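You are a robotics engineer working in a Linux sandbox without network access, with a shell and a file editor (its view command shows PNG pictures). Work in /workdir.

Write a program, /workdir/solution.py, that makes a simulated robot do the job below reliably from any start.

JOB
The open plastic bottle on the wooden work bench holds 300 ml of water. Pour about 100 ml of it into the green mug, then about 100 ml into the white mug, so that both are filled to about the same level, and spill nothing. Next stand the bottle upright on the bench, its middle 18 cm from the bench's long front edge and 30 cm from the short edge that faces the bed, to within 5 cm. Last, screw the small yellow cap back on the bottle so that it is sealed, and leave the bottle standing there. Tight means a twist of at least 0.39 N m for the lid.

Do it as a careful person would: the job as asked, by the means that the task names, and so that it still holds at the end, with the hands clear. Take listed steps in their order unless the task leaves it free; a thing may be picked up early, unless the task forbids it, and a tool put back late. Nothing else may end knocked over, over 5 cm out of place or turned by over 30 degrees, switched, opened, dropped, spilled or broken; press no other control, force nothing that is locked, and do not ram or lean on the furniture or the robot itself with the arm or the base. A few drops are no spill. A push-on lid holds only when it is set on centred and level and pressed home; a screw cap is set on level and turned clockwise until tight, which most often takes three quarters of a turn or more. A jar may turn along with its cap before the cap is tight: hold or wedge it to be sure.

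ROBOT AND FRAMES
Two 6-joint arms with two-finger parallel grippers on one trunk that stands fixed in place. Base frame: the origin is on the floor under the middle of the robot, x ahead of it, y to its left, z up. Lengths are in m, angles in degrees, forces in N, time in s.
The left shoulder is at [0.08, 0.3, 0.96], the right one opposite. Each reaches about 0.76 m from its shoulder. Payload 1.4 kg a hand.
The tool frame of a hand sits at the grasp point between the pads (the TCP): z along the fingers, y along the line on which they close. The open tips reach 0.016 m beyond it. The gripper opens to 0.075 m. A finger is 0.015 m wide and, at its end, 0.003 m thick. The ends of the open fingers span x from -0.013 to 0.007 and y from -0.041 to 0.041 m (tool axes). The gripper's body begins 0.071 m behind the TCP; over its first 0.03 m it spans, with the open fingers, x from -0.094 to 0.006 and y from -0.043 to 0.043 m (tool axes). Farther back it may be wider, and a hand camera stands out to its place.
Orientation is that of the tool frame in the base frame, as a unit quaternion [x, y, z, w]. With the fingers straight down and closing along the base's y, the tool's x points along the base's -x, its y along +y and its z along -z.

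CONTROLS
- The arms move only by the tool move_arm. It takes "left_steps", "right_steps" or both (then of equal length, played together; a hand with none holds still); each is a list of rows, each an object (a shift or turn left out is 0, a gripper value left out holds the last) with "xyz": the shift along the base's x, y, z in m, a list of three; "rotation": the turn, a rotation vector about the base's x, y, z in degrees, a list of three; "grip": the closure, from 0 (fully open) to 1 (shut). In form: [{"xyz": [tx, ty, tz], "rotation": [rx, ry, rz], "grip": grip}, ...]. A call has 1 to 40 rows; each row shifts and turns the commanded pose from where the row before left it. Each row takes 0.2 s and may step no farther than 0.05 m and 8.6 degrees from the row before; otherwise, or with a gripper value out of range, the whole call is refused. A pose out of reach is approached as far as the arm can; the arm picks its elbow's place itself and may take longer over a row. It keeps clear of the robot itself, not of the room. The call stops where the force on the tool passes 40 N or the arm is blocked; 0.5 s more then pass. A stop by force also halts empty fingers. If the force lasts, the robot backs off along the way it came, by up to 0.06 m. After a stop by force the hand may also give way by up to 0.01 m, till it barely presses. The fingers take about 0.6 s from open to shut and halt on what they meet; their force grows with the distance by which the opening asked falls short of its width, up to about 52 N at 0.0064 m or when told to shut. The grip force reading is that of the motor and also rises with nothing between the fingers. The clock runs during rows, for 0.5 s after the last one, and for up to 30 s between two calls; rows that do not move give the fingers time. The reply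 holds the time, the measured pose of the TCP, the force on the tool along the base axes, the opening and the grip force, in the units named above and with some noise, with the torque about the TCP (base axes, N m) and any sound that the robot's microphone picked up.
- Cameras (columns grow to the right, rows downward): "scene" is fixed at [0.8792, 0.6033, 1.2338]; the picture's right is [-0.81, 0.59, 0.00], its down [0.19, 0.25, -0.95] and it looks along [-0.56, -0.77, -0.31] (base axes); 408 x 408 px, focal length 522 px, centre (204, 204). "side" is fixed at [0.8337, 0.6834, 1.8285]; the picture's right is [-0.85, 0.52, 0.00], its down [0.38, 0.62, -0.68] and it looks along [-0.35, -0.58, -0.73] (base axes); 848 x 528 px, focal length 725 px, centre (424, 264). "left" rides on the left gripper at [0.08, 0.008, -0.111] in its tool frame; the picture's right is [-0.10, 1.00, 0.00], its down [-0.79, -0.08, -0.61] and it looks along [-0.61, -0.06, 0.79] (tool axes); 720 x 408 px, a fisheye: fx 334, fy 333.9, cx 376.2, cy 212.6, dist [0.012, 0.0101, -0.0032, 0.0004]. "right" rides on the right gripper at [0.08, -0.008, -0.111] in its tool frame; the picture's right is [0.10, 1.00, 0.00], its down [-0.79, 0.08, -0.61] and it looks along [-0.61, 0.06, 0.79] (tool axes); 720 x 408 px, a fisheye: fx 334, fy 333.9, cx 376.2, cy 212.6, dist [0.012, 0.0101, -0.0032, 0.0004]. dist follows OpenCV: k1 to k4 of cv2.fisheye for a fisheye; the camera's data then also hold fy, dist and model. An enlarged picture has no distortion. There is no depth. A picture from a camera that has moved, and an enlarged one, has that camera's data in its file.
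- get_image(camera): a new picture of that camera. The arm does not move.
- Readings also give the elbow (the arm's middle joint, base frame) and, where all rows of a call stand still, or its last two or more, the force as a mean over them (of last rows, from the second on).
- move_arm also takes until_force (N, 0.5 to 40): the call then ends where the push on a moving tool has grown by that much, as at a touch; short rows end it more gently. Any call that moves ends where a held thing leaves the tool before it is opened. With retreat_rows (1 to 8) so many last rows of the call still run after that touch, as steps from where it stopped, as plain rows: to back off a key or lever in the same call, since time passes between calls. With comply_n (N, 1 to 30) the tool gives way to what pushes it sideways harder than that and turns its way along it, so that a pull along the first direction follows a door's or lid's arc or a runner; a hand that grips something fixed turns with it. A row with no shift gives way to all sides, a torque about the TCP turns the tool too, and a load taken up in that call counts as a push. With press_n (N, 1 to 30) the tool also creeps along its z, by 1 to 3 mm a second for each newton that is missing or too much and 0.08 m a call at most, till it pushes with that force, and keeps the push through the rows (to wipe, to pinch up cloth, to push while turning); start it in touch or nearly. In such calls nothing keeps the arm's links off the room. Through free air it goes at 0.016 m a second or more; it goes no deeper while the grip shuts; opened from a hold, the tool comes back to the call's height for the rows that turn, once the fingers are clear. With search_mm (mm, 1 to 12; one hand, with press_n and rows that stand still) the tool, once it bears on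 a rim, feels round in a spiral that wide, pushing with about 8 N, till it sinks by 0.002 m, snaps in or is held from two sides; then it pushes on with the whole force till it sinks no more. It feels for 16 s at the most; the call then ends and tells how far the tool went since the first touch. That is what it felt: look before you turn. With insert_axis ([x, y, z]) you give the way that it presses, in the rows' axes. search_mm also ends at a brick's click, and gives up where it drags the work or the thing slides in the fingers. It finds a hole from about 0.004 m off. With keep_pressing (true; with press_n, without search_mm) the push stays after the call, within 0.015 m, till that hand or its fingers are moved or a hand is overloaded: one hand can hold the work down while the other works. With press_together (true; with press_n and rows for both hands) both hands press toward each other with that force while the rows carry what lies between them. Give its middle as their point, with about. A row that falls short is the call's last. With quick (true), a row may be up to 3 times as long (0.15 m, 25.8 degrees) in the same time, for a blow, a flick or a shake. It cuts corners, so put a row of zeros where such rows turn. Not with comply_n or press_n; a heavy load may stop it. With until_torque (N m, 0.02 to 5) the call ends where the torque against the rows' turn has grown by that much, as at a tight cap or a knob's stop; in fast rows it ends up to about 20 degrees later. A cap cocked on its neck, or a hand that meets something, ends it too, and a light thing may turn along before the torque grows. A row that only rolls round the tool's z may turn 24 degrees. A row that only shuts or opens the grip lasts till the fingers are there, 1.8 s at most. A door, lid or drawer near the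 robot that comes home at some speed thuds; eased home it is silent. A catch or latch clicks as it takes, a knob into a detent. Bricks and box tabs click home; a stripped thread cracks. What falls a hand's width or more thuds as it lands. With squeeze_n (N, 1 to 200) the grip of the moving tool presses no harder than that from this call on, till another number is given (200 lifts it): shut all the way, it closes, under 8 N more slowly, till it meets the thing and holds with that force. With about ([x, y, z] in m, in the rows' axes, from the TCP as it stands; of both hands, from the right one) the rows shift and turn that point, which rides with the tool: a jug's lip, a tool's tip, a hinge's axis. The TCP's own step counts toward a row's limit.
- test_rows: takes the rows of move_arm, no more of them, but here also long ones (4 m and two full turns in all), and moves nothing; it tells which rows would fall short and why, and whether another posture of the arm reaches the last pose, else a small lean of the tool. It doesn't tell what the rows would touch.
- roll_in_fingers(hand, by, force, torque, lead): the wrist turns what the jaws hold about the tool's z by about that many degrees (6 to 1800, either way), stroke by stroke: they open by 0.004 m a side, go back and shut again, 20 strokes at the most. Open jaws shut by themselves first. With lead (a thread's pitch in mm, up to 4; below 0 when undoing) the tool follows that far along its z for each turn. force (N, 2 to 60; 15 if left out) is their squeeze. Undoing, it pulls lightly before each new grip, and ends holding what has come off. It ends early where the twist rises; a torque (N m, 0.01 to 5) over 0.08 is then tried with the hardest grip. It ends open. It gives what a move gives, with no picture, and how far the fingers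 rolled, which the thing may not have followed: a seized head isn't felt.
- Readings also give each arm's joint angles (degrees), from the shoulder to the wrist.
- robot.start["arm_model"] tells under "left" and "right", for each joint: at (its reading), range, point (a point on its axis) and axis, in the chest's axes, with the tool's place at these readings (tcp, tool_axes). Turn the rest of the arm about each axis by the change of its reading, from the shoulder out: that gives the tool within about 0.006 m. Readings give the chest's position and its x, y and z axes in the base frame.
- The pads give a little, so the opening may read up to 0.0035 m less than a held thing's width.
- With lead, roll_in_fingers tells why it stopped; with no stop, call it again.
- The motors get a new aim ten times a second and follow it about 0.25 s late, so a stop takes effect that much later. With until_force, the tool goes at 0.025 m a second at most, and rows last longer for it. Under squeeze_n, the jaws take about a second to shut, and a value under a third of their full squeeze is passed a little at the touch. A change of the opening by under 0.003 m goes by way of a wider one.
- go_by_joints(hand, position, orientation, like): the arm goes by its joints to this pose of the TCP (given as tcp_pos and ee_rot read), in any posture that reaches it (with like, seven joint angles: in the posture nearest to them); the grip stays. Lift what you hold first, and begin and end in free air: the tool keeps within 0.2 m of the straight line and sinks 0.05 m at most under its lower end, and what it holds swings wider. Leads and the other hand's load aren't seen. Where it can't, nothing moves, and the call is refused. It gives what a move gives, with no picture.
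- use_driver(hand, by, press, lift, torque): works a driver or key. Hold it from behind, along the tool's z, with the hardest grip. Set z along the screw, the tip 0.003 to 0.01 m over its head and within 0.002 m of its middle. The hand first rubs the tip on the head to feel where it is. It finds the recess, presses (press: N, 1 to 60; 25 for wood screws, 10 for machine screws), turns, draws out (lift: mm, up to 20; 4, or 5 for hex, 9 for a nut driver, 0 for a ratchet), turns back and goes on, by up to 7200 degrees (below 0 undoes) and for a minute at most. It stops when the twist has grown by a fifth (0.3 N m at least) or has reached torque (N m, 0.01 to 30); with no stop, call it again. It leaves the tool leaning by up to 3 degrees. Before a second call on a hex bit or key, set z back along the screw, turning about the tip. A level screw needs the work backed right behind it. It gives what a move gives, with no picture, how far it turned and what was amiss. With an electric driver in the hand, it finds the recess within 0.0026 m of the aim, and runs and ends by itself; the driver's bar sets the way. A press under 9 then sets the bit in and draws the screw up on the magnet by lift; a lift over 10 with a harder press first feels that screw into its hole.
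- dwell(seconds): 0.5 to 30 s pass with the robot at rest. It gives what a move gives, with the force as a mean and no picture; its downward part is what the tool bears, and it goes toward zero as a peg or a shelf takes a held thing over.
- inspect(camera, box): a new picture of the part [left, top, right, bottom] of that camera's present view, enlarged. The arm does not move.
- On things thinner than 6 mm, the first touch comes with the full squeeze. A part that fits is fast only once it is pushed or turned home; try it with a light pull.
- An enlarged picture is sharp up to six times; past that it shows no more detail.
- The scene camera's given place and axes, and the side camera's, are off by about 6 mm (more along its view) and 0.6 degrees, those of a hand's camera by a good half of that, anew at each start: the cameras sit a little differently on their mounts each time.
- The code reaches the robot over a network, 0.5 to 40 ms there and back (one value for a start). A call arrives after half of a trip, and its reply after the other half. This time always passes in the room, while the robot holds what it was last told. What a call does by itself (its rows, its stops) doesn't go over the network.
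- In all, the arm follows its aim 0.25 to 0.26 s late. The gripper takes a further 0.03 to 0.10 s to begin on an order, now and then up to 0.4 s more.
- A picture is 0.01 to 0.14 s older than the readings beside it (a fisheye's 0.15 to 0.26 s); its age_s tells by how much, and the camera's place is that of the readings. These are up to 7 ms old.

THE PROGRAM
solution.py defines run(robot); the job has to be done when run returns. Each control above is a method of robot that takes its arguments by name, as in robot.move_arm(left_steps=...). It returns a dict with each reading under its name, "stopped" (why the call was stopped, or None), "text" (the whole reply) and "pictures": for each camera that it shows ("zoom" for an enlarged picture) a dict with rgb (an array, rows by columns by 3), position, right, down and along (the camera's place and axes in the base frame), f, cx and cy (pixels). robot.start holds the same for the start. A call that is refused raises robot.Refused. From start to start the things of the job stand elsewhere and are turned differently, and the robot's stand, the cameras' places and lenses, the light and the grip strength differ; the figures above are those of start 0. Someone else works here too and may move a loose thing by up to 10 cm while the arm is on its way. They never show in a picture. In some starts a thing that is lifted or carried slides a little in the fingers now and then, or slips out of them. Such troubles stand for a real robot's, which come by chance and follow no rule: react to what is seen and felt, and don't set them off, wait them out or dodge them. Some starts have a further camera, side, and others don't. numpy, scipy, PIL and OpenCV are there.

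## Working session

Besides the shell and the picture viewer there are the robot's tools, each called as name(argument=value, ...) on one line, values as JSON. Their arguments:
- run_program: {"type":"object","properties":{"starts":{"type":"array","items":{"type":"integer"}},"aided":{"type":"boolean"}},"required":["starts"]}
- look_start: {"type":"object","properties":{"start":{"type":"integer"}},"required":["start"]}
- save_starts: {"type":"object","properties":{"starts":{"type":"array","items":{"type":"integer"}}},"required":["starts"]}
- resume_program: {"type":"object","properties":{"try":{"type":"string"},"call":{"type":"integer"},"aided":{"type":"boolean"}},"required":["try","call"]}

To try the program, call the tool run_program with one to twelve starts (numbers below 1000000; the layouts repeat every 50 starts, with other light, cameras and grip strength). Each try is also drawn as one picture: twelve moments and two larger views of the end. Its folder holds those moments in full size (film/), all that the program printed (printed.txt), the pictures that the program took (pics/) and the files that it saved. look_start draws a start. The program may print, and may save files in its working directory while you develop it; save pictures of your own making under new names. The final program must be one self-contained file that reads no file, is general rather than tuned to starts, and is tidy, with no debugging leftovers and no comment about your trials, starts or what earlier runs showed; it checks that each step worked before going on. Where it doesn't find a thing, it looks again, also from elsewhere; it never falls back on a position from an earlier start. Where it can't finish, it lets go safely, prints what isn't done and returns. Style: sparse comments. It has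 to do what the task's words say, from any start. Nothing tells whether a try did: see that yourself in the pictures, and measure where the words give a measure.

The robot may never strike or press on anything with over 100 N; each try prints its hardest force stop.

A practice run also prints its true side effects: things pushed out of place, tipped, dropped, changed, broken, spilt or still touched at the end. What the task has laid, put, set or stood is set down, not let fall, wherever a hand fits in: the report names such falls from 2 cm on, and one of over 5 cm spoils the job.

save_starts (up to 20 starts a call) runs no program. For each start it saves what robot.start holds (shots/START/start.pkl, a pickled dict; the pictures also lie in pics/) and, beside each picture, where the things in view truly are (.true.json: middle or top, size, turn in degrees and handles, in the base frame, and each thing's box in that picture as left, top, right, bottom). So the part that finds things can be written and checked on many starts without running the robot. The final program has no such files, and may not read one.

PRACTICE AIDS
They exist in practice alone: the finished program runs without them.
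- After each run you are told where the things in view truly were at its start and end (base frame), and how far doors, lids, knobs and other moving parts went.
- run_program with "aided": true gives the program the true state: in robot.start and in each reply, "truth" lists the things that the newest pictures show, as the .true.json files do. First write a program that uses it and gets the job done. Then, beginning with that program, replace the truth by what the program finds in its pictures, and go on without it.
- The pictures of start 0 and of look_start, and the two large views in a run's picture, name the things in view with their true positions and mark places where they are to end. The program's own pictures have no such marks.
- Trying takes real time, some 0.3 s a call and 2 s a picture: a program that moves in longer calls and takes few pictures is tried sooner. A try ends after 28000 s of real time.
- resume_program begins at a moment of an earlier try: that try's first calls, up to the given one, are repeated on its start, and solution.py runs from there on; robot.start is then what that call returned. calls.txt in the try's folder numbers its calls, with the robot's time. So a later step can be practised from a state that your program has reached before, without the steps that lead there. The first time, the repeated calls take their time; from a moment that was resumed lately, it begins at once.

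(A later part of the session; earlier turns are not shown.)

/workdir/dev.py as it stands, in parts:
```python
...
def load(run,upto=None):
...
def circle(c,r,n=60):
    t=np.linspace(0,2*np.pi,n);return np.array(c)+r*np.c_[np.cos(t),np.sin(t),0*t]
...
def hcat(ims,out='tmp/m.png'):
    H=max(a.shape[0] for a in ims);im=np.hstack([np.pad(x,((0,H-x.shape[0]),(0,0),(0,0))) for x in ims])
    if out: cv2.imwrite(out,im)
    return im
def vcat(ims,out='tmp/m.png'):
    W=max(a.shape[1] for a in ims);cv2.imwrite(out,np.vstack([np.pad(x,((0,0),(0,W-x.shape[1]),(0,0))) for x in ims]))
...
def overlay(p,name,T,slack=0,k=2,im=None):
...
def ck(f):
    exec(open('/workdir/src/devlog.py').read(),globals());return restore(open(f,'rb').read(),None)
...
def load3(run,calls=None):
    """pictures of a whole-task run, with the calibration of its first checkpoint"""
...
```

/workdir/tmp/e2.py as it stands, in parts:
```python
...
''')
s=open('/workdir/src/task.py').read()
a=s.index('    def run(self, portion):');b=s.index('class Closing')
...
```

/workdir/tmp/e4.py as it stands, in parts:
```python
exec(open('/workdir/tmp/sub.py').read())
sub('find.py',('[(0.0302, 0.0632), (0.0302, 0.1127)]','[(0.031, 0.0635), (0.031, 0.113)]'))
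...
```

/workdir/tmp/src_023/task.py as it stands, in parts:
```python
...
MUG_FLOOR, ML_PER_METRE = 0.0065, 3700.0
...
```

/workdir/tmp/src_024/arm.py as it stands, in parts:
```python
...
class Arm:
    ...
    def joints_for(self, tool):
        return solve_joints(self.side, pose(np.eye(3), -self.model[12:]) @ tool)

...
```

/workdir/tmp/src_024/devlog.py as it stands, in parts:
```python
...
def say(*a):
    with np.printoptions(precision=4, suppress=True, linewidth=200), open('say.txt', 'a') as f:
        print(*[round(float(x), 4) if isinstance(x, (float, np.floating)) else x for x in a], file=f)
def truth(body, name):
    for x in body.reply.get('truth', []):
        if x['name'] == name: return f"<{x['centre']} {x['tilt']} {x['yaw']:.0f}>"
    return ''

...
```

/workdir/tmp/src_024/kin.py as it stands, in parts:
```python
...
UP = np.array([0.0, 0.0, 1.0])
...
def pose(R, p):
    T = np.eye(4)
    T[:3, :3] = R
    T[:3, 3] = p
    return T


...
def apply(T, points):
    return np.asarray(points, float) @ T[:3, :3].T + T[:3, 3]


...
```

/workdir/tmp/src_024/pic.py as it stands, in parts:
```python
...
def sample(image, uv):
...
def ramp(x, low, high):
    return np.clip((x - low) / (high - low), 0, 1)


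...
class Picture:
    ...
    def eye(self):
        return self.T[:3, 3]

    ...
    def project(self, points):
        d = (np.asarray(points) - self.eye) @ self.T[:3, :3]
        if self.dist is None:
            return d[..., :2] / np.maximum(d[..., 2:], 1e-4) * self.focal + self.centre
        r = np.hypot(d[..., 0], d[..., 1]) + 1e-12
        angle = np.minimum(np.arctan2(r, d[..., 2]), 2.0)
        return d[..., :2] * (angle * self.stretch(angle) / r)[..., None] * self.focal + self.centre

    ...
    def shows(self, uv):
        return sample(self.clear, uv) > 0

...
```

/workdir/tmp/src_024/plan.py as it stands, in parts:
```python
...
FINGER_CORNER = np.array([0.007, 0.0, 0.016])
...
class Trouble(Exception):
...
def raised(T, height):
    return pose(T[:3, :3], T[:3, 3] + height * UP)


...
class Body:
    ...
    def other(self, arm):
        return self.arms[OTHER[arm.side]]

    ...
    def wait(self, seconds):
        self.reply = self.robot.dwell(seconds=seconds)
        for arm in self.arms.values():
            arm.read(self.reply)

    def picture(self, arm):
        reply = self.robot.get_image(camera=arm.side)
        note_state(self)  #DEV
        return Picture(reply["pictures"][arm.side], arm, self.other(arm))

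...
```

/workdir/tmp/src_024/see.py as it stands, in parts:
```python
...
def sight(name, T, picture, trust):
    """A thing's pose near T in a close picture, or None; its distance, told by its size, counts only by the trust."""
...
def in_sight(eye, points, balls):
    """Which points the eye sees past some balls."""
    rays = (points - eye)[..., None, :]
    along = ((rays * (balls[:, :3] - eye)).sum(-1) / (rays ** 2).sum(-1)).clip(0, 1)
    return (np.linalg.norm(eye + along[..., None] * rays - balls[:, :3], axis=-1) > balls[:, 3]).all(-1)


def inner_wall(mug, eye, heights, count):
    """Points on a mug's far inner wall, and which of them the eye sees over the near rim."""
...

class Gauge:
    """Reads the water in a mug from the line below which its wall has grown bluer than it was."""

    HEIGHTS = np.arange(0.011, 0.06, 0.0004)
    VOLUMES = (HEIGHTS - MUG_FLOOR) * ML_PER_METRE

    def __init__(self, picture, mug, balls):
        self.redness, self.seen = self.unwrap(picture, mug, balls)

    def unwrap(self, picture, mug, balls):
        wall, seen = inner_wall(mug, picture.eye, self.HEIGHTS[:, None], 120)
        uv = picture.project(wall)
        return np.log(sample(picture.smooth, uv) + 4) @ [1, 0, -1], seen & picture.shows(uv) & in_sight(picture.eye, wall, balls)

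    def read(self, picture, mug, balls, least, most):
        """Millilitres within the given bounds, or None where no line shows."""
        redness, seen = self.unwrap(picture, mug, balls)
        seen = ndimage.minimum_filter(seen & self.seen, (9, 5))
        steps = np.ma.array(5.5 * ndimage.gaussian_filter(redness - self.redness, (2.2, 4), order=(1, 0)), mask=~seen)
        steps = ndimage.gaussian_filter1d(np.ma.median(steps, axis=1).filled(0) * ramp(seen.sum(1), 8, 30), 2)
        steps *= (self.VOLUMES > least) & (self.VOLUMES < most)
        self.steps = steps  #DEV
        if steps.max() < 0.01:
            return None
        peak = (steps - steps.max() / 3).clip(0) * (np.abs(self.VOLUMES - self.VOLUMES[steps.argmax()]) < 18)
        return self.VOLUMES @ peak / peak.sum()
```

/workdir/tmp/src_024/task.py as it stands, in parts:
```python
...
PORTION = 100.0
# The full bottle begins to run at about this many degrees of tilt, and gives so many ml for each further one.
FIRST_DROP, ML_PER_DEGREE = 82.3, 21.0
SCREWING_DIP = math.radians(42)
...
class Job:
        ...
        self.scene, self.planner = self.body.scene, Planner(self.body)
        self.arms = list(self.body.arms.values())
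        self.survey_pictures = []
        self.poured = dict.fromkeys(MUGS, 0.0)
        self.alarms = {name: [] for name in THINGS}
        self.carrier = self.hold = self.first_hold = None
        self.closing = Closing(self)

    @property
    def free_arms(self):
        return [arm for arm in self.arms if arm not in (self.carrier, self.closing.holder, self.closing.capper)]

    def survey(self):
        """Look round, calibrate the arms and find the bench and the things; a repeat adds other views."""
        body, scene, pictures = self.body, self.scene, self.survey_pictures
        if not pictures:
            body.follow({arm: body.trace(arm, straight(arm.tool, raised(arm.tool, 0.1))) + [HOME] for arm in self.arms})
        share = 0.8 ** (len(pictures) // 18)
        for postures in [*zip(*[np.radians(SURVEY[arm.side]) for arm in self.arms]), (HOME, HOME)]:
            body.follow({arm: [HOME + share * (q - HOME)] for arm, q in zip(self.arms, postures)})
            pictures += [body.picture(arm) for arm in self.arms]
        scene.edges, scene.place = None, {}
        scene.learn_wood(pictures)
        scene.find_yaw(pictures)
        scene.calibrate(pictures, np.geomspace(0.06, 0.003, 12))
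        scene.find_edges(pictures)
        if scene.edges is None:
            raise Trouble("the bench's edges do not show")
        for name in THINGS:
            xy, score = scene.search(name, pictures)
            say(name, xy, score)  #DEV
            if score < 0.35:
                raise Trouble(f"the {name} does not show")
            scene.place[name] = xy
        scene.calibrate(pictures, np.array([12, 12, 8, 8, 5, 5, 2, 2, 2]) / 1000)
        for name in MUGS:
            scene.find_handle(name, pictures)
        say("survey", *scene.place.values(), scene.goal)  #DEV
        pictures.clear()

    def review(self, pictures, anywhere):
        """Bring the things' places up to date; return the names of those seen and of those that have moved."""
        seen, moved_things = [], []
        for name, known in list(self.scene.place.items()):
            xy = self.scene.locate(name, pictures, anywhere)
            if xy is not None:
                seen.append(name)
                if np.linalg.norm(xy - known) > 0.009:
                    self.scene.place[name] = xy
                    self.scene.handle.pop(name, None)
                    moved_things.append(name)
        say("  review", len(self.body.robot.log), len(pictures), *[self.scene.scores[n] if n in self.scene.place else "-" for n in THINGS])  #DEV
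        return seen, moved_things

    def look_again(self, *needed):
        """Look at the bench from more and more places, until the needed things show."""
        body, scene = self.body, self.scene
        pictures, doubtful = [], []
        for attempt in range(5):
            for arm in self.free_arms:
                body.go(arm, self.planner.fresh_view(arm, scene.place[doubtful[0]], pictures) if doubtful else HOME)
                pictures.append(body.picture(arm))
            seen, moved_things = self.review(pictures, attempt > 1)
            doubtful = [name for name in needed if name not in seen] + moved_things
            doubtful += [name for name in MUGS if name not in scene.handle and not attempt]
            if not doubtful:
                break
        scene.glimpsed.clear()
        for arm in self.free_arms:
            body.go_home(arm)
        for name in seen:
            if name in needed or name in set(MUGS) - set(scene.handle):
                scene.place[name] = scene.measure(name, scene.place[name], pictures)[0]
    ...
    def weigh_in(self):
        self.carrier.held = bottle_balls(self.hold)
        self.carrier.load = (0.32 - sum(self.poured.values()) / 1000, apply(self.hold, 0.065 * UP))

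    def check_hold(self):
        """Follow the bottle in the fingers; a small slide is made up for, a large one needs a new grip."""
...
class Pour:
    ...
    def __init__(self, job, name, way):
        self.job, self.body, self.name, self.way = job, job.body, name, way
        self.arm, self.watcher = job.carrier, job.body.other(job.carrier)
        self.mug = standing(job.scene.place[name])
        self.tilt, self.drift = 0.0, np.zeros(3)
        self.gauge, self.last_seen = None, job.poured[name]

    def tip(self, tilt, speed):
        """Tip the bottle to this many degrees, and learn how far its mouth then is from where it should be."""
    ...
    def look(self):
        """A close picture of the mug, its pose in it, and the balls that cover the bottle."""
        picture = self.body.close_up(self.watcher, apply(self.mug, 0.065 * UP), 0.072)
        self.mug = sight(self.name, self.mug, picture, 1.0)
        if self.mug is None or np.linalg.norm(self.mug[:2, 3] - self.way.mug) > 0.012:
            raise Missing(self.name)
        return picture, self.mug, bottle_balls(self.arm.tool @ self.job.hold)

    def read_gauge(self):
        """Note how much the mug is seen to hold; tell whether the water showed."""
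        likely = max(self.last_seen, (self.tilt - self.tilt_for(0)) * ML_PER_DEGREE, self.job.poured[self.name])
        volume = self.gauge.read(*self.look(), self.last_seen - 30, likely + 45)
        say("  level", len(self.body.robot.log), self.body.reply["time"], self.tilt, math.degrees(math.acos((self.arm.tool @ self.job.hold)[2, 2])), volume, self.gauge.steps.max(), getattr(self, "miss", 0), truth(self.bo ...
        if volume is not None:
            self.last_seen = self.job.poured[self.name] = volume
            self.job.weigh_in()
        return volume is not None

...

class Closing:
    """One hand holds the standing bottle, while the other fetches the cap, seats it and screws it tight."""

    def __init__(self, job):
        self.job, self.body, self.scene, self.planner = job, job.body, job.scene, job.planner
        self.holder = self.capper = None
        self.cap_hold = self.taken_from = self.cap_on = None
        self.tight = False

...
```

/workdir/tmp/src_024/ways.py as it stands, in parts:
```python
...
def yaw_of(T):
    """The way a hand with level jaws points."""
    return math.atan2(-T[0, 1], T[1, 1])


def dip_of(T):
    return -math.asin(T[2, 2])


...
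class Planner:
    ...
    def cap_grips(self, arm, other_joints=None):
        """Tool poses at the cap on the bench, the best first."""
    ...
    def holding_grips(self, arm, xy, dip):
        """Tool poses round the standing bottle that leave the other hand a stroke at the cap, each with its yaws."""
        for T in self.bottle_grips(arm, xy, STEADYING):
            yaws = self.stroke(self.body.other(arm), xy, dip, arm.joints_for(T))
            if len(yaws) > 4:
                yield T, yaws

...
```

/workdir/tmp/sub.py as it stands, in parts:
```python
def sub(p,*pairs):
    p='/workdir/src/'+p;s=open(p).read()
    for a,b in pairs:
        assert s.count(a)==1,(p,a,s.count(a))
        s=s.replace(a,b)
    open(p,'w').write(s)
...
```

```bash
cd /workdir; cat > tmp/e1.py <<'E'
exec(open('/workdir/tmp/sub.py').read())
s=open('/workdir/src/see.py').read()
i=s.index('class Gauge:')
s=s[:i]+'''class Gauge:
    """Follows the water up a mug's wall, by the line below which the wall has grown bluer than it was."""

    HEIGHTS = np.arange(0.011, 0.06, 0.0004)
    VOLUMES = (HEIGHTS - MUG_FLOOR) * ML_PER_METRE

    def __init__(self, picture, mug, balls, volume):
        self.redness, self.seen = self.unwrap(picture, mug, balls)
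        # For each volume, how well the pictures so far bear out a line that has risen steadily to it.
        self.support = np.where(np.abs(self.VOLUMES - volume) < 25, 0, -np.inf)

    def unwrap(self, picture, mug, balls):
        wall, seen = inner_wall(mug, picture.eye, self.HEIGHTS[:, None], 120)
        uv = picture.project(wall)
        return np.log(sample(picture.smooth, uv) + 4) @ [1, 0, -1], seen & picture.shows(uv) & in_sight(picture.eye, wall, balls)

    def read(self, picture, mug, balls, likely):
        """Millilitres, or None where no line shows."""
        redness, seen = self.unwrap(picture, mug, balls)
        seen = ndimage.minimum_filter(seen & self.seen, (9, 5))
        shown = ramp(seen.sum(1), 8, 30)
        steps = np.ma.array(1100 * ndimage.gaussian_filter(redness - self.redness, (2.2, 4), order=(1, 0)), mask=~seen)
        steps = ndimage.gaussian_filter1d(np.ma.median(steps, axis=1).filled(0) * shown, 2).clip(0)
        plausible = 1 - ramp(np.abs(self.VOLUMES - likely), 35, 70)
        self.support = ndimage.maximum_filter1d(self.support, 15, origin=4)
        self.support += (np.log1p(steps * plausible) - 0.65 * shown) * ramp(self.VOLUMES, 20, 40)
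        line = self.support.argmax()
        self.steps = (self.support[line], steps[line])  #DEV
        if self.support[line] < 2 or steps[line] < 1:
            return None
        peak = (steps - steps[line] / 3).clip(0) * (np.abs(self.VOLUMES - self.VOLUMES[line]) < 15)
        return self.VOLUMES @ peak / peak.sum()
'''
open('/workdir/src/see.py','w').write(s)
s=open('/workdir/src/task.py').read()
i=s.index('    def read_gauge(self):');j=s.index('class Closing:')
s=s[:i]+'''    @property
    def brink(self):
        """The tilt at which what is left in the bottle begins to run."""
        return self.first_drop + sum(self.job.poured.values()) / ML_PER_DEGREE

    @property
    def flow(self):
        return max(self.tilt - self.brink, 0) * ML_PER_DEGREE / RUN_OFF_TIME

    def reckon(self, seconds):
        """Add what should have run in that time and correct it by the waterline; tell whether that showed."""
        poured = self.job.poured
        poured[self.name] += self.flow * seconds
        seen = self.gauge.read(*self.look(), poured[self.name])
        say("  level", len(self.body.robot.log), self.body.reply["time"], self.tilt, math.degrees(math.acos((self.arm.tool @ self.job.hold)[2, 2])), seen, poured[self.name], self.first_drop, *self.gauge.steps, getattr(self, "miss", 0), truth(self.body, "water bottle"))  #DEV
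        if seen is not None:
            self.first_drop -= (seen - poured[self.name]) / 60
            poured[self.name] += (seen - poured[self.name]) / 2
        self.job.weigh_in()
        return seen is not None

    def trickle(self, portion):
        """Tip on slowly until the water that is under way makes up the portion, then stop the flow."""
        job = self.job
        self.tip(self.brink - 1.2, 0.12)
        for count in range(80):
            before, missing = self.body.reply["time"], portion - job.poured[self.name]
            if missing < self.flow or self.first_drop > FIRST_DROP + 4:
                break
            if count % 4 == 3 and missing > 25:
                job.check_hold()
            self.tip(self.tilt + np.clip((missing - 3 * self.flow) / 90, 0.13, 0.5), 0.3)
            self.reckon(self.body.reply["time"] - before)
        job.poured[self.name] += 0.6 * self.flow
        self.tip(self.tilt - 9, 0.8)
        self.body.wait(1.0)

    def run(self, portion):
        job = self.job
        try:
            for tilt in (55, 73, self.brink - 5.4):
                self.look()
                self.tip(tilt, 0.5 if tilt < 75 else 0.2)
                job.check_hold()
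            self.gauge = Gauge(*self.look(), job.poured[self.name])
            for _ in range(3):
                self.trickle(portion)
                source = "its waterline" if any([self.reckon(0), self.reckon(0)]) else "the bottle's tilt"
                if job.poured[self.name] > portion - 8:
                    print(f"The {self.name} holds about {job.poured[self.name]:.0f} ml, going by {source}.")
                    return
            raise Trouble(f"the {self.name} is still short of water")
        finally:
            self.tip(0, 0.5)


'''+s[j:]
open('/workdir/src/task.py','w').write(s)
sub('task.py',("self.gauge, self.last_seen = None, job.poured[name]","self.gauge, self.first_drop = None, FIRST_DROP"),
('''# The full bottle begins to run at about this many degrees of tilt, and gives so many ml for each further one.
FIRST_DROP, ML_PER_DEGREE = 82.3, 21.0''','''# The full bottle begins to run at about this tilt in degrees, and gives so many ml for each further one, with a lag.
FIRST_DROP, ML_PER_DEGREE, RUN_OFF_TIME = 82.7, 19.4, 4.1'''))
E
python3 tmp/e1.py; ./build.sh; grep -vE "^  (level|hold|review)" runs/024_start201/say.txt | sed -n '/^stood/,$p' | cut -c1-210 | awk '!/^  turn/ || NR%6==0' | head -90
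```

```text
stood [0.4341 0.0149] <[0.437, 0.016, 0.866] 0 -55>
  sight label [0.4341 0.0149 0.76  ] [0.4358 0.0132 0.7618] 0.7656 1.0 1
  sight label [0.4353 0.0138 0.76  ] [0.4353 0.0137 0.7616] 0.6562 1.0 1
grip left 0.0592 31.3 <[0.435, 0.015, 0.867] 1 -55>
fill white mug left [250.  45.]
  down 0.001 0.0013 <[0.464, -0.046, 0.867] 1 -50>
  down 0.006 0.0011 <[0.465, -0.046, 0.867] 2 -50>
stood [ 0.4658 -0.0497] <[0.467, -0.048, 0.866] 0 -50>
  sight label [ 0.4658 -0.0497  0.76  ] [ 0.4728 -0.0456  0.7565] 0.7969 1.0 2
  sight label [ 0.4711 -0.0467  0.76  ] [ 0.4728 -0.0451  0.7558] 0.6875 1.0 3
grip right 0.0592 32.6 <[0.467, -0.048, 0.867] 0 -49>
  sight cap [0.6365 0.0294 0.76  ] [0.6393 0.0283 0.7605] 0.75 1.0 1
descend [-0.283   0.187   0.2548  0.499   1.2786 -2.4879] [-24.0618  67.6127 -32.3948  10.6006  -1.1899  -0.6973]
cap left 0.0304 [0.0091 0.     0.0147] 42.0 <[0.64, 0.031, 0.767] 0 -90>
  sight ring [ 0.4727 -0.0452  0.76  ] [ 0.4684 -0.0479  0.7646] 0.7188 1.0 5
  sight cap [ 0.4684 -0.0481  0.9893] [ 0.4684 -0.049   0.9888] 0.525 0.725 4
  sight ring [ 0.4685 -0.0481  0.7645] [ 0.466  -0.044   0.7663] 0.7031 1.0 1
hover [ 0.4659 -0.0451  0.9826] <[0.466, -0.046, 0.986] 1 -130> <[0.468, -0.048, 0.867] 0 -49>
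press [ 0.4643 -0.0435  0.976 ] <[0.464, -0.045, 0.98] 1 -130> <[0.468, -0.048, 0.867] 0 -49>
  sight ring [ 0.4664 -0.0449  0.766 ] [ 0.4669 -0.044   0.7635] 0.8125 1.0 1
seat 0.0 0.0068 [ 0.4663 -0.0417  0.9697] <[0.465, -0.044, 0.973] 0 -129> <[0.465, -0.044, 0.866] 0 -49>
  sight ring [ 0.4666 -0.0429  0.7635] [ 0.466  -0.0453  0.7635] 0.8281 1.0 1
  regrip [ 0.4655 -0.0436  0.9695] 0.0304 51.8 <[0.465, -0.044, 0.973] 0 -129>
  turn 0 3 0.0874 [ 0.1361 -0.0388] 0.0304 <[0.465, -0.044, 0.973] 0 -131> <[0.465, -0.044, 0.867] 0 -48>
  sight ring [ 0.4655 -0.0436  0.764 ] [ 0.4646 -0.0406  0.7655] 0.7969 1.0 1
  regrip [ 0.4653 -0.0435  0.9703] 0.0301 52.3 <[0.465, -0.045, 0.973] 1 -143>
  turn 1 14 0.0605 [ 0.1097 -0.0112] 0.0301 <[0.464, -0.045, 0.973] 1 -157> <[0.466, -0.045, 0.867] 1 -49>
  sight ring [ 0.4653 -0.0435  0.7648] [ 0.4638 -0.0406  0.7661] 0.7812 1.0 1
  regrip [ 0.4645 -0.0435  0.9709] 0.0304 51.7 <[0.465, -0.046, 0.973] 1 -158>
  turn 2 15 0.0438 [0.1246 0.0369] 0.0304 <[0.464, -0.046, 0.973] 1 -172> <[0.466, -0.045, 0.867] 1 -49>
  sight ring [ 0.4645 -0.0435  0.7654] [ 0.4639 -0.0456  0.7646] 0.7812 1.0 1
  regrip [ 0.4634 -0.044   0.9705] 0.0301 51.8 <[0.464, -0.046, 0.973] 1 -172>
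  sight ring [ 0.4634 -0.044   0.765 ] [ 0.4633 -0.0461  0.7644] 0.7344 1.0 1
  regrip [ 0.4627 -0.0444  0.9703] 0.0304 52.1 <[0.463, -0.046, 0.973] 2 175>
  sight ring [ 0.4627 -0.0444  0.7648] [ 0.4625 -0.0475  0.7642] 0.6875 1.0 1
  regrip [ 0.4617 -0.045   0.9703] 0.0301 51.4 <[0.462, -0.046, 0.973] 2 161>
  sight ring [ 0.4617 -0.045   0.7648] [ 0.4621 -0.0467  0.7651] 0.625 1.0 1
  regrip [ 0.4616 -0.0454  0.9709] 0.0304 52.3 <[0.462, -0.046, 0.973] 2 147>
  turn 6 3 0.0959 [ 0.1871 -0.0047] 0.0304 <[0.461, -0.046, 0.973] 2 145> <[0.465, -0.045, 0.867] 2 -48>
  sight ring [ 0.4616 -0.0454  0.7654] [ 0.4613 -0.0458  0.7654] 0.6094 1.0 1
  regrip [ 0.4611 -0.0456  0.9709] 0.0304 51.9 <[0.461, -0.047, 0.973] 3 133>
  turn 7 14 0.0572 [ 0.0995 -0.0148] 0.0304 <[0.46, -0.047, 0.973] 3 120> <[0.465, -0.045, 0.868] 3 -48>
  sight ring [ 0.4611 -0.0456  0.7654] [ 0.4602 -0.046   0.7661] 0.6094 1.0 1
  regrip [ 0.4601 -0.046   0.9716] 0.0304 52.0 <[0.461, -0.048, 0.973] 3 119>
  turn 8 15 0.0618 [0.1545 0.031 ] 0.0304 <[0.46, -0.047, 0.973] 3 106> <[0.465, -0.045, 0.868] 3 -48>
  sight ring [ 0.4601 -0.046   0.7661] [ 0.4604 -0.0476  0.7653] 0.6406 1.0 1
  regrip [ 0.4598 -0.0461  0.9711] 0.0304 51.5 <[0.46, -0.048, 0.973] 3 106>
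  sight ring [ 0.4598 -0.0461  0.7656] [ 0.4565 -0.0388  0.7687] 0.7188 1.0 3
  regrip [ 0.4584 -0.0458  0.9724] 0.0304 51.7 <[0.46, -0.048, 0.972] 3 94>
  sight ring [ 0.4584 -0.0458  0.7669] [ 0.4592 -0.0461  0.766 ] 0.6094 1.0 1
  regrip [ 0.459  -0.0455  0.9716] 0.0301 51.5 <[0.46, -0.048, 0.972] 3 79>
  sight ring [ 0.459  -0.0455  0.7661] [ 0.4565 -0.0394  0.7677] 0.6719 1.0 3
  regrip [ 0.4582 -0.045   0.9718] 0.0301 52.1 <[0.46, -0.048, 0.972] 3 66>
  turn 12 3 0.1048 [ 0.173  -0.0365] 0.0301 <[0.46, -0.048, 0.972] 4 65> <[0.465, -0.045, 0.868] 3 -48>
  sight ring [ 0.4582 -0.045   0.7663] [ 0.4558 -0.0381  0.7683] 0.7031 1.0 3
  regrip [ 0.4576 -0.0444  0.9723] 0.0294 52.5 <[0.46, -0.048, 0.972] 3 56>
  turn 13 14 0.1072 [ 0.1636 -0.0509] 0.0294 <[0.46, -0.048, 0.972] 3 43> <[0.465, -0.046, 0.868] 3 -48>
  sight ring [ 0.4576 -0.0444  0.7668] [ 0.4575 -0.0417  0.7672] 0.6719 1.0 1
  regrip [ 0.4581 -0.0439  0.9722] 0.0297 51.4 <[0.46, -0.048, 0.972] 3 44>
  turn 14 15 0.1061 [ 0.1429 -0.0693] 0.0297 <[0.46, -0.048, 0.972] 3 31> <[0.465, -0.046, 0.868] 3 -48>
  sight ring [ 0.4581 -0.0439  0.7667] [ 0.4591 -0.0457  0.7662] 0.6094 1.0 1
  regrip [ 0.4586 -0.0439  0.9721] 0.0301 51.5 <[0.46, -0.048, 0.972] 3 31>
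  sight ring [ 0.4586 -0.0439  0.7666] [ 0.4592 -0.0455  0.766 ] 0.6719 1.0 1
  regrip [ 0.4587 -0.044   0.9718] 0.0 40.2 <[0.465, -0.055, 0.971] 3 -6>
  sight cap [ 0.4587 -0.044   0.9718] [ 0.4616 -0.0526  0.9669] 0.5375 1.0 21
TROUBLE 526 557.0 the fingers have missed the cap
  sight label [ 0.4727 -0.0452  0.76  ] [ 0.4725 -0.0475  0.7616] 0.7969 1.0 1
  sight label [ 0.4724 -0.0468  0.76  ] [ 0.4715 -0.0476  0.761 ] 0.7188 1.0 1
grip left 0.0598 33.9 <[0.473, -0.047, 0.866] 0 -49>
  sight ring [ 0.4715 -0.0473  0.7663] [ 0.4758 -0.0467  0.7663] 0.625 1.0 1
  regrip [ 0.4753 -0.0484  0.9722] 0.0 25.8 <[0.476, -0.053, 0.971] 2 -5>
  sight cap [ 0.4753 -0.0484  0.9722] [ 0.4759 -0.0469  0.963 ] 0.9875 1.0 4
TROUBLE 570 614.8 the fingers have missed the cap
  sight label [ 0.4715 -0.0473  0.76  ] [ 0.4729 -0.0459  0.7612] 0.8125 1.0 1
  sight label [ 0.473  -0.0462  0.76  ] [ 0.4717 -0.0459  0.7613] 0.7344 1.0 1
grip left 0.0602 28.8 <[0.473, -0.045, 0.867] 0 -48>
  sight ring [ 0.4717 -0.0459  0.7667] [ 0.4756 -0.0447  0.7664] 0.625 1.0 1
  regrip [ 0.475  -0.0467  0.9724] 0.0 40.3 <[0.475, -0.05, 0.971] 2 -4>
  sight cap [ 0.475  -0.0467  0.9724] [ 0.4756 -0.045   0.9631] 0.95 1.0 2
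TROUBLE 612 670.4 the fingers have missed the cap
  sight label [ 0.4717 -0.0459  0.76  ] [ 0.4725 -0.0448  0.761 ] 0.8281 1.0 1
  sight label [ 0.4726 -0.045   0.76  ] [ 0.4716 -0.0444  0.7614] 0.7188 1.0 1
grip left 0.0602 29.0 <[0.472, -0.044, 0.867] 0 -46>
  sight ring [ 0.4716 -0.0444  0.7669] [ 0.4749 -0.0436  0.7662] 0.625 1.0 1
  regrip [ 0.4744 -0.0453  0.972 ] 0.0297 52.5 <[0.472, -0.044, 0.97] 0 1>
  turn 0 14 0.1716 [ 0.2181 -0.1252] 0.0297 <[0.473, -0.044, 0.97] 0 -12> <[0.473, -0.044, 0.867] 0 -46>
TROUBLE 667 737.2 a move was stopped: stopped in row 1 (right hand): the held thing left the tool; the commanded pose is now the measured one
  sight label [ 0.4716 -0.0444  0.76  ] [ 0.4731 -0.0446  0.7612] 0.8125 1.0 1
  sight label [ 0.4731 -0.0444  0.76  ] [ 0.4726 -0.0447  0.7611] 0.75 1.0 1
grip left 0.0602 29.0 <[0.472, -0.044, 0.867] 0 -45>
```

```bash
cd /workdir; sed -n 1,140p src/find.py; grep -n "def overlay" -A14 dev.py
```

```text
BENCH_Z = 0.76
GOAL = (0.18, 0.30)
MUGS = ("green mug", "white mug")
THINGS = (*MUGS, "bottle", "cap")
WOOD, GREEN, PALE, YELLOW = np.eye(4)
MUG_RADIUS, MUG_HEIGHT = 0.039, 0.095
MUG_FLOOR, ML_PER_METRE = 0.0065, 3700.0
BOTTLE_RADIUS, BOTTLE_HEIGHT = 0.032, 0.213
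CAP_RADIUS, CAP_HEIGHT = 0.016, 0.013
FINGERTIPS = np.array([[0.006, 0.039, 0.0155], [0.006, -0.039, 0.0155]])
# How far a thing's pose may differ from what is expected: turn and shift, in its own axes.
STANDING = np.array([0.003, 0.003, 0.001, 0.03, 0.03, 0.001])
NEARBY = np.array([0.003, 0.003, 0.001, 0.006, 0.006, 0.004])
IN_JAWS = np.array([0.02, 0.1, 0.001, 0.02, 0.003, 0.02])
FOUND = 0.42


def greener(inner, outer):
    return (outer - inner)[..., 0] / 0.12


def paler(inner, outer):
    return (inner - outer) @ [-2.5, 5.0, 0.0]


def yellower(inner, outer):
    return (outer - inner)[..., 1] / 0.2


def darker(inner, outer):
    return (outer - inner) @ [4.0, -2.0, 4.0]


def unlike(inner, outer):
    return np.linalg.norm(inner - outer, axis=-1) / 0.15


def woodier(inner, outer):
    return (colour_classes(inner) - colour_classes(outer)) @ WOOD / 0.45


# Profiles as (radius, height) corners, and how each stands out from what lies behind it.
MUG_PROFILE = [(0.0368, 0.0015), (0.0378, 0.0025), (0.0396, 0.093), (0.039, 0.0944), (0.0376, 0.095)]
LOOKS = {"green mug": (MUG_PROFILE, greener),
         "white mug": (MUG_PROFILE, paler),
         "label": ([(0.031, 0.0635), (0.031, 0.113)], paler),
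         "ring": ([(0.0156, 0.1965), (0.0156, 0.2005)], yellower),
         "cap": ([(0.0158, 0.0), (0.0156, 0.0108), (0.0142, 0.0125)], yellower)}


def circle_points(radius, height, turn):
    return np.stack(np.broadcast_arrays(radius * np.cos(turn), radius * np.sin(turn), height), -1)


def outline(profile, T, eye, count=48):
    """Silhouette of a convex solid of revolution: points and outward normals."""
    turn = np.linspace(0, 2 * math.pi, 72, endpoint=False)
    points = apply(T, np.concatenate([circle_points(r, z, turn) for r, z in profile]))
    ahead = unit(points.mean(0) - eye)
    across = unit(np.cross(ahead, T[:3, 2] + 1e-3))
    flat = (points - eye) @ np.c_[across, np.cross(ahead, across)] / ((points - eye) @ ahead)[:, None]
    hull = cv2.convexHull(flat.astype(np.float32), returnPoints=False).ravel()
    hull = np.r_[hull, hull[0]]
    run = np.r_[0, np.cumsum(np.linalg.norm(np.diff(flat[hull], axis=0), axis=1))]
    at = np.interp((np.arange(count) + 0.5) / count * run[-1], run, np.arange(len(run)))
    a, b = points[hull[at.astype(int)]], points[hull[at.astype(int) + 1]]
    edge = a + (b - a) * (at % 1)[:, None]
    return edge, unit(np.cross(b - a, edge - eye))


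def band_contours(profile, T, eye, contrasts):
    """The near side of a band round the bottle: its lower edge, its upper edge and its two ends."""
    (radius, low), (_, high) = profile
    local = apply(inverse(T), eye)
    facing, half = math.atan2(local[1], local[0]), math.acos(min(radius / math.hypot(*local[:2]), 0.9))
    parts = []
    for height, sense in ((low, -1), (high, 1)):
        arc = apply(T, circle_points(radius, height, facing + np.linspace(-0.85, 0.85, 24) * half))
        parts.append((arc, sense * unit(np.cross(np.gradient(arc, axis=0), arc - eye))))
    ends = circle_points(radius, np.linspace(low, high, 12)[2:-2, None], facing + np.array([-half, half])).reshape(-1, 3)
    parts.append((apply(T, ends), unit(ends * [1, 1, 0]) @ T[:3, :3].T))
    return [(*part, contrast) for part, contrast in zip(parts, contrasts)]


def contours(name, T, picture):
    """Edges that a thing should show, each as points, outward normals and a contrast."""
    if name == "bottle":
        return contours("label", T, picture) + contours("ring", T, picture)
    profile, contrast = LOOKS[name]
    if name in ("label", "ring") and picture.dist is None:
        return band_contours(profile, T, picture.eye, [darker, darker, unlike] if name == "label" else [yellower] * 3)
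    pixels = profile[0][0] / picture.pixel_size(apply(T, profile[0][1] * UP))
    return [(*outline(profile, T, picture.eye, int(np.clip(1.5 * pixels, 16, 80))), contrast)]


def fit_pose(name, T, picture, spread, slack):
    """Pull a thing's outline onto a picture's edges.

    Returns its pose, the share of the outline that fits, and the share that is in view.
    """
    expected, axes = T, np.kron(np.eye(2), T[:3, :3]) / spread
    for reach in slack * np.array([1, 1, 0.5, 0.5, 0.25, 0.25, 0, 0]):
        H, g = axes @ axes.T, axes @ axes.T @ pose_difference(expected, T)
        results = []
        for points, normals, contrast in contours(name, T, picture):
            offset, weight, seen, fits = picture.match(points, normals, contrast, reach)
            weight = weight / (2 + 600 * reach)
            J = np.c_[np.cross(points - T[:3, 3], normals), normals] * weight[:, None]
            H, g = H + J.T @ J, g + J.T @ (offset * weight)
            results.append([fits, seen])
        T = shifted(T, np.linalg.solve(H, g))
    return (T, *np.concatenate(results, axis=1).mean(1))


def standing(xy):
    return pose(np.eye(3), [xy[0], xy[1], BENCH_Z])


def probes(name):
    """Colour tests round a standing thing: toward the camera, sideways, height, class weights."""
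    if name == "cap":
        around = ((0.04, 0), (-0.04, 0), (0, 0.028), (0, -0.028))
        return [(0, 0, 0.011, 4 * YELLOW)] + [(near, side, 0.007, -YELLOW) for near, side in around]
    if name == "bottle":
        tests = [(0.018, s * 0.025, z, PALE) for s in (-1, 1) for z in (0.07, 0.1)]
        tests += [(0, s * 0.04, z, -0.5 * PALE) for s in (-1, 1) for z in (0.07, 0.1)]
        return tests + [(-0.02, 0, 0.108, PALE), (0.03, 0, 0.07, PALE), (0, 0, 0.185, -PALE), (0.032, 0, 0.045, -PALE)]
    wall = GREEN if name == "green mug" else PALE
    tests = [(0.03, s * 0.025, z, wall) for s in (-1, 1) for z in (0.02, 0.045, 0.075)]
    tests += [(0, s * 0.052, z, -wall) for s in (-1, 1) for z in (0.03, 0.07)]
    return tests + [(-0.015, 0, 0.095, 2 * PALE), (-0.045, 0, 0.108, -2 * PALE), (0.055, 0, 0, -2 * wall)]


def likeness(name, pictures, places):
    tests = probes(name)
    near, side, height = np.array([test[:3] for test in tests]).T
    weights = np.array([test[3] for test in tests])
    total, count = 0.0, 0.0
73:def overlay(p,name,T,slack=0,k=2,im=None):
74-    if im is None: im=cv2.resize(br(p,0.8),None,fx=k,fy=k,interpolation=cv2.INTER_CUBIC)
75-    for X,N,c in contours(name,T,p):
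76-        o,w,seen,fits=p.match(X,N,c,slack)
77-        for a,b,ww,se,f in zip(p.project(X),p.project(X+N*o[:,None]),w,seen,fits):
78-            P2=lambda a:tuple(np.clip(((a+.5)*k-.5)*16,-1e6,1e6).round().astype(int))
79-            cv2.circle(im,P2(a),20,(0,255,0) if f else (0,0,255) if se else (255,0,0),-1,cv2.LINE_AA,4)
80-            if ww>0 and not f: cv2.line(im,P2(a),P2(b),(0,255,255),1,cv2.LINE_AA,4)
81-    return im
82-def ck(f):
83-    exec(open('/workdir/src/devlog.py').read(),globals());return restore(open(f,'rb').read(),None)
84-def load2(run,arms):
85-    """pictures of a resumed run"""
86-    L=pickle.load(open(run+'/log.pkl','rb'));P=[];n=0
87-    files=sorted((f for f in glob.glob(run+'/pics/*.png') if '/000_' not in f),key=lambda f:int(os.path.basename(f).split('_')[0]))
```

```bash
cd /workdir; grep -n "def load3" -A22 dev.py; cat > tmp/n1.py <<'E'
import sys;sys.path.insert(0,'/workdir')
import dev
from dev import *
run=sys.argv[1]
L=pickle.load(open(run+'/log.pkl','rb'))
ks=[k for k,x in enumerate(L) if x[0]=='inspect' and abs(x[2].get('notes',{}).get('radius',0)-0.034)<1e-6]
print(ks)
ks=[ks[int(i)] for i in sys.argv[2:]]
job,P,L=load3(run,set(ks));dev.say=lambda *a:0
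ims=[]
for k in ks:
    p=P[k];b=pose(np.eye(3),p.notes['point']-0.209*UP)
    r=sight('ring',b,p,1.0);f=p.fit
    c=sight('cap',raised(b,0.2055),p,1.0);print(k,r[:3,3],f,c is None or c[:3,3],p.fit)
    im=overlay(p,'ring',r,k=1)
    for s in (-1,1):
        uv=p.project(apply(p.tool,FINGER_CORNER+[0,s*0.025,0]));cv2.circle(im,tuple(uv.round().astype(int)),4,(255,0,255),1)
    im=cv2.resize(im,(340,340),interpolation=cv2.INTER_AREA);cv2.putText(im,str(k),(3,14),0,0.5,(0,255,255));ims.append(im)
vcat([hcat(ims[i:i+4],None) for i in range(0,len(ims),4)])
E
python3 tmp/n1.py runs/024_start201 2 3 8 13 17 19 20 22
```

```text
96:def load3(run,calls=None):
97-    """pictures of a whole-task run, with the calibration of its first checkpoint"""
98-    job=ck(sorted(glob.glob(run+'/ck_step1_*'))[0]);arms=job.body.arms
99-    L=pickle.load(open(run+'/log.pkl','rb'));P={};n=0
100-    files=sorted((f for f in glob.glob(run+'/pics/*.png') if '/000_' not in f),key=lambda f:int(os.path.basename(f).split('_')[0]))
101-    for k,(name,kw,o) in enumerate(L):
102-        if 'left_tcp_pos' in o and name in('move_arm','dwell','start'):
103-            for a in SIDES: arms[a].read(o)
104-        for a,st in o.get('notes',{}).get('state',{}).items(): arms[a].load,arms[a].held,arms[a].play=st
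105-        if name in('get_image','inspect') and 'refused' not in o:
106-            P[k]=None
107-    ks=list(P);files=dict(zip(ks,files[len(files)-len(ks):]));P={}
108-    for k,(name,kw,o) in enumerate(L):
109-        if 'left_tcp_pos' in o and name in('move_arm','dwell','start'):
110-            for a in SIDES: arms[a].read(o)
111-        for a,st in o.get('notes',{}).get('state',{}).items(): arms[a].load,arms[a].held,arms[a].play=st
112-        if k in files and (calls is None or (calls(k,name,kw) if callable(calls) else k in calls)):
113-            a=kw['camera'];d=dict(list(o['pictures'].values())[0]);d['rgb']=rgb(files[k])
114-            p=Picture(d,arms[a],arms[OTHER[a]],o.get('notes',{}).get('depth',math.inf));p.call=k;p.file=files[k];p.truth=o.get('truth');p.notes=o.get('notes',{});P[k]=p
115-    return job,P,L
116-class LabelPrint: pass
[332, 336, 343, 348, 358, 369, 380, 390, 400, 410, 421, 432, 442, 453, 463, 475, 485, 498, 512, 522, 566, 608, 652, 706]
343 [ 0.467 -0.044  0.764] (np.float64(0.8125), np.float64(1.0), 1) [ 0.467 -0.043  0.969] (np.float64(0.45), np.float64(0.7125), 1)
348 [ 0.466 -0.045  0.763] (np.float64(0.828125), np.float64(1.0), 1) [ 0.47  -0.055  0.966] (np.float64(0.575), np.float64(1.0), 21)
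400 [ 0.463 -0.047  0.764] (np.float64(0.6875), np.float64(1.0), 1) [ 0.462 -0.045  0.969] (np.float64(0.5875), np.float64(1.0), 21)
453 [ 0.456 -0.039  0.769] (np.float64(0.71875), np.float64(1.0), 3) [ 0.461 -0.052  0.969] (np.float64(0.4625), np.float64(1.0), 21)
498 [ 0.457 -0.042  0.767] (np.float64(0.671875), np.float64(1.0), 1) [ 0.461 -0.05   0.968] (np.float64(0.525), np.float64(1.0), 21)
522 [ 0.459 -0.045  0.766] (np.float64(0.671875), np.float64(1.0), 1) [ 0.462 -0.053  0.967] (np.float64(0.525), np.float64(1.0), 21)
566 [ 0.476 -0.047  0.766] (np.float64(0.625), np.float64(1.0), 1) [ 0.476 -0.047  0.963] (np.float64(0.9875), np.float64(1.0), 4)
652 [ 0.475 -0.044  0.766] (np.float64(0.625), np.float64(1.0), 1) [ 0.475 -0.044  0.963] (np.float64(0.975), np.float64(1.0), 2)
```

View /workdir/tmp/m.png

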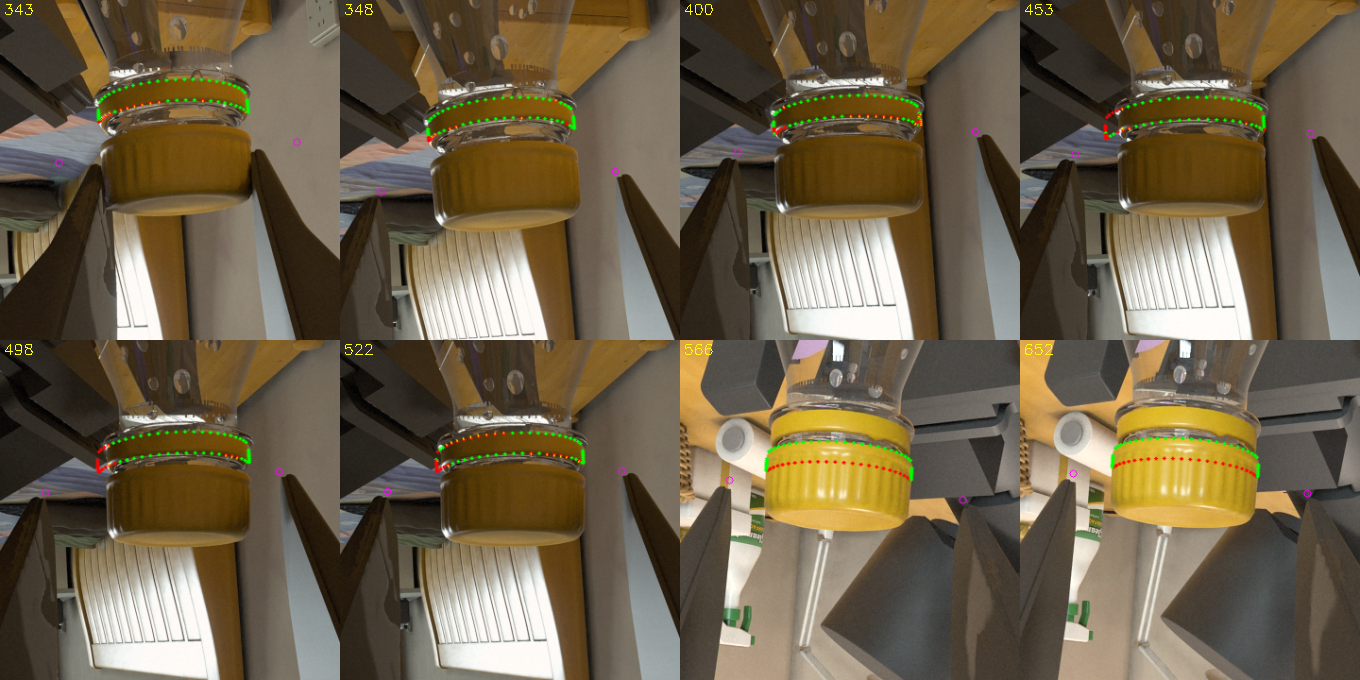

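```bash
cd /workdir; cat tmp/t22.py; cat > tmp/n2.py <<'E'
import sys;sys.path.insert(0,'/workdir')
import dev
from dev import *
for run in sorted(glob.glob('runs/024_start*')):
    job=ck(glob.glob(run+'/ck_step4_*')[0]);dev.say=lambda *a:0
    pl=job.planner;xy=job.scene.place['bottle'];out=[]
    for arm in job.arms:
        holder=job.body.other(arm);g=pl.cap_grips(arm)
        rows=[(round(deg(yaw_of(T))),round(deg(dip_of(T))),round(1000*(T[2,3]-.76)),len(y),len(pl.cap_grips(arm,holder.joints_for(T))) if g else 0) for T,y in pl.holding_grips(holder,xy,SCREWING_DIP)]
        best=sorted(rows,key=lambda r:-r[3]-100*(r[4]>0))[:2]
        out.append((arm.side,len(g),len(rows),max([r[3] for r in rows]+[0]),best))
    used=[l.split()[2] for l in open(run+'/say.txt') if l.startswith('  turn 0')]
    print(run[-3:],max(map(int,used[:12])),out,flush=True)
E
python3 tmp/n2.py
```

```text
exec(open('dev.py').read());exec(open('tmp/fake.py').read())
for i in range(int(sys.argv[1]),50,int(sys.argv[2])):
    B=fake(i)
    if B is None: print(i,'?');continue
    PL=Planner(B);S=B.scene;hold=CARRYING[0];t=time.time();goal=S.on_bench(*GOAL)[:2];out=[];car=None
    def pick(a):
        global car
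        T=PL.bottle_grips(a,S.place['bottle'],CARRYING)[0];del S.place['bottle'];put(a,a.joints_for(raised(T,0.02)));a.held=bottle_balls(hold);a.opening=0.06;car=a
    def carry(goals,tag):
        t=time.time();P=PL.carry(car,goals);put(car,P[-1]);X=np.array([(car.tool_at(q)@hold)[:3,3] for q in P])
        out.append(f"{tag}{(X[:,2].max()-BENCH_Z)*100:.0f}"+('' if all(PL.over_bench(x[:2]) for x in X) else '!')+(f'({time.time()-t:.0f}s)' if time.time()-t>4 else ''))
    def stand(xy):
        global car
        carry([raised(T,0.02) for T in PL.bottle_grips(car,xy,[hold])[:4]],'s');S.place['bottle']=xy;car.held=car.held[:0];car.opening=0.075;put(car,HOME);car=None
    def take(a):
        o=B.other(a)
        if car is a: return
        if not car and not PL.bottle_grips(a,S.place['bottle'],CARRYING): pick(o)
        if car: stand(PL.resting_place(((o.tool@hold)[:2,3]+2*goal)/3,[(o,hold),(a,hold)]))
        pick(a)
    try:
        for n in MUGS:
            usual=car or B.arms['right']
            R=sorted([(m+0.08*(a is usual),w) for a in B.arms.values() for m,w in PL.pourings(a,n,hold)],key=lambda o:-o[0])
            a=R[0][1][0];take(a)
            for k,(m,(b,way,view)) in enumerate(R):
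                if b is a and PL.carry(a,[way.bottle(0)@inverse(hold)]): break
            carry([way.bottle(0)@inverse(hold)],f"{a.side[0].upper()}{k or ''} {m:.2f} az{deg(way.azimuth):.0f} h")
        xy=PL.final_place(goal);stand(xy);C=PL.capping(xy);out.append(f"{(xy-goal).round(3)} "+(f"{C[0][0].side} {len(C[0][1])}" if C else f"pulls {len(PL.cap_pulls())}"))
    except Trouble as e: out.append(str(e))
    print(f'{i:2d}',' | '.join(out),round(time.time()-t),flush=True)
201 37 [('left', 136, 5, 10, [(32, 23, 72, 10, 126), (22, 23, 72, 8, 124)]), ('right', 2, 16, 24, [(-81, 23, 72, 24, 2), (-91, 23, 72, 24, 2)])]
203 70 [('left', 95, 9, 19, [(73, 23, 72, 19, 95), (83, 23, 72, 19, 95)]), ('right', 0, 8, 21, [(-94, 23, 72, 21, 0), (-104, 23, 72, 21, 0)])]
204 60 [('left', 162, 11, 23, [(72, 23, 72, 23, 162), (62, 23, 72, 22, 162)]), ('right', 4, 18, 25, [(-101, 23, 72, 25, 1), (-91, 23, 72, 25, 4)])]
205 60 [('left', 170, 12, 25, [(107, 23, 72, 25, 167), (57, 23, 72, 19, 170)]), ('right', 5, 13, 24, [(-87, 23, 72, 24, 3), (-47, 23, 72, 15, 5)])]
206 65 [('left', 72, 6, 19, [(73, 23, 72, 19, 72), (63, 23, 72, 18, 72)]), ('right', 0, 6, 19, [(-74, 23, 72, 19, 0), (-64, 23, 72, 18, 0)])]
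208 65 [('left', 59, 6, 17, [(59, 23, 72, 17, 59), (99, 23, 72, 17, 59)]), ('right', 0, 9, 23, [(-98, 23, 72, 23, 0), (-68, 23, 72, 20, 0)])]
209 55 [('left', 35, 5, 13, [(58, 23, 72, 13, 35), (68, 23, 72, 13, 35)]), ('right', 0, 9, 23, [(-88, 23, 72, 23, 0), (-98, 23, 72, 23, 0)])]
210 60 [('left', 46, 9, 15, [(59, 23, 72, 15, 46), (69, 23, 72, 15, 46)]), ('right', 0, 13, 23, [(-99, 23, 72, 23, 0), (-79, 23, 72, 23, 0)])]
213 60 [('left', 114, 6, 16, [(54, 23, 72, 16, 114), (44, 23, 72, 13, 111)]), ('right', 0, 3, 6, [(17, 23, 72, 6, 0), (-13, 23, 72, 6, 0)])]
221 60 [('left', 3, 4, 14, [(91, 23, 72, 14, 3), (41, 23, 72, 9, 3)]), ('right', 0, 6, 15, [(-61, 23, 72, 15, 0), (-71, 23, 72, 15, 0)])]
236 65 [('left', 168, 13, 24, [(77, 23, 72, 24, 168), (67, 23, 72, 22, 168)]), ('right', 11, 15, 25, [(-97, 23, 72, 25, 3), (-57, 23, 72, 19, 11)])]
248 65 [('left', 181, 16, 27, [(112, 23, 72, 27, 165), (102, 23, 72, 27, 171)]), ('right', 0, 12, 23, [(-72, 23, 72, 23, 0), (-62, 23, 72, 21, 0)])]
```

```bash
cd /workdir; sed -n '/    def match/,/^$/p' src/pic.py; python3 - <<'E'
import pickle
L=pickle.load(open('/workdir/runs/024_start201/log.pkl','rb'))
print(L[348][2]['truth']); print(L[348][2]['pictures'])
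E
```

```text
    def match(self, points, normals, contrast, slack):
        """Seek the picture's edge near each outline point.

[{'name': 'water bottle', 'centre': [0.466, -0.044, 0.866], 'size': [0.064, 0.064, 0.213], 'yaw': -49.0, 'tilt': 0, 'foot_top_z': [0.76, 0.973]}, {'name': 'mug', 'centre': [0.347, 0.26, 0.807], 'size': [0.116, 0.078, 0.095], 'yaw': 139.0, 'tilt': 0, 'foot_top_z': [0.76, 0.855], 'handles': [[0.307, 0.295, 0.815]]}, {'name': 'mug', 'centre': [0.414, -0.229, 0.807], 'size': [0.116, 0.078, 0.095], 'yaw': -94.0, 'tilt': 0, 'foot_top_z': [0.76, 0.855], 'handles': [[0.41, -0.282, 0.815]]}, {'name': 'lid', 'centre': [0.465, -0.044, 0.973], 'size': [0.032, 0.032, 0.013], 'yaw': -129.0, 'tilt': 0, 'foot_top_z': [0.966, 0.98]}, {'name': 'right bench drawer', 'centre': [0.528, 0.179, 0.646], 'handles': [[0.306, 0.179, 0.664]], 'moves': 'slides', 'axis': [-1.0, 0.0, 0.0], 'now': 0.0, 'shut_open': [0.0, 0.39]}, {'name': 'purple sleep mask', 'centre': [0.651, 0.23, 0.763], 'corners': [[0.681, 0.341, 0.761], [0.667, 0.344, 0.761], [0.62, 0.119, 0.761], [0.634, 0.116, 0.761]], 'top_z': 0.766, 'own_corners': [[0.619, 0.305, 0.763], [0.591, 0.174, 0.763], [0.678, 0.158, 0.763], [0.705, 0.285, 0.763]], 'lies_open': 0.91}, {'name': 'blue sleep mask', 'centre': [0.798, 0.167, 0.768], 'corners': [[0.845, 0.177, 0.763], [0.806, 0.224, 0.77], [0.738, 0.133, 0.77], [0.818, 0.111, 0.77]], 'top_z': 0.78, 'own_corners': [[0.847, 0.169, 0.763], [0.847, 0.169, 0.768], [0.762, 0.19, 0.768], [0.762, 0.191, 0.763]], 'lies_open': 0.46}]
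{'zoom': {'position': array([0.4272, 0.1022, 0.9998]), 'right': array([0.9588, 0.2837, 0.0149]), 'down': array([ 0.0217, -0.1254,  0.9918]), 'along': array([ 0.2832, -0.9507, -0.1265]), 'f': 1488.1, 'cx': 331.6, 'cy': 579.6, 'age_s': 0.23}}
```

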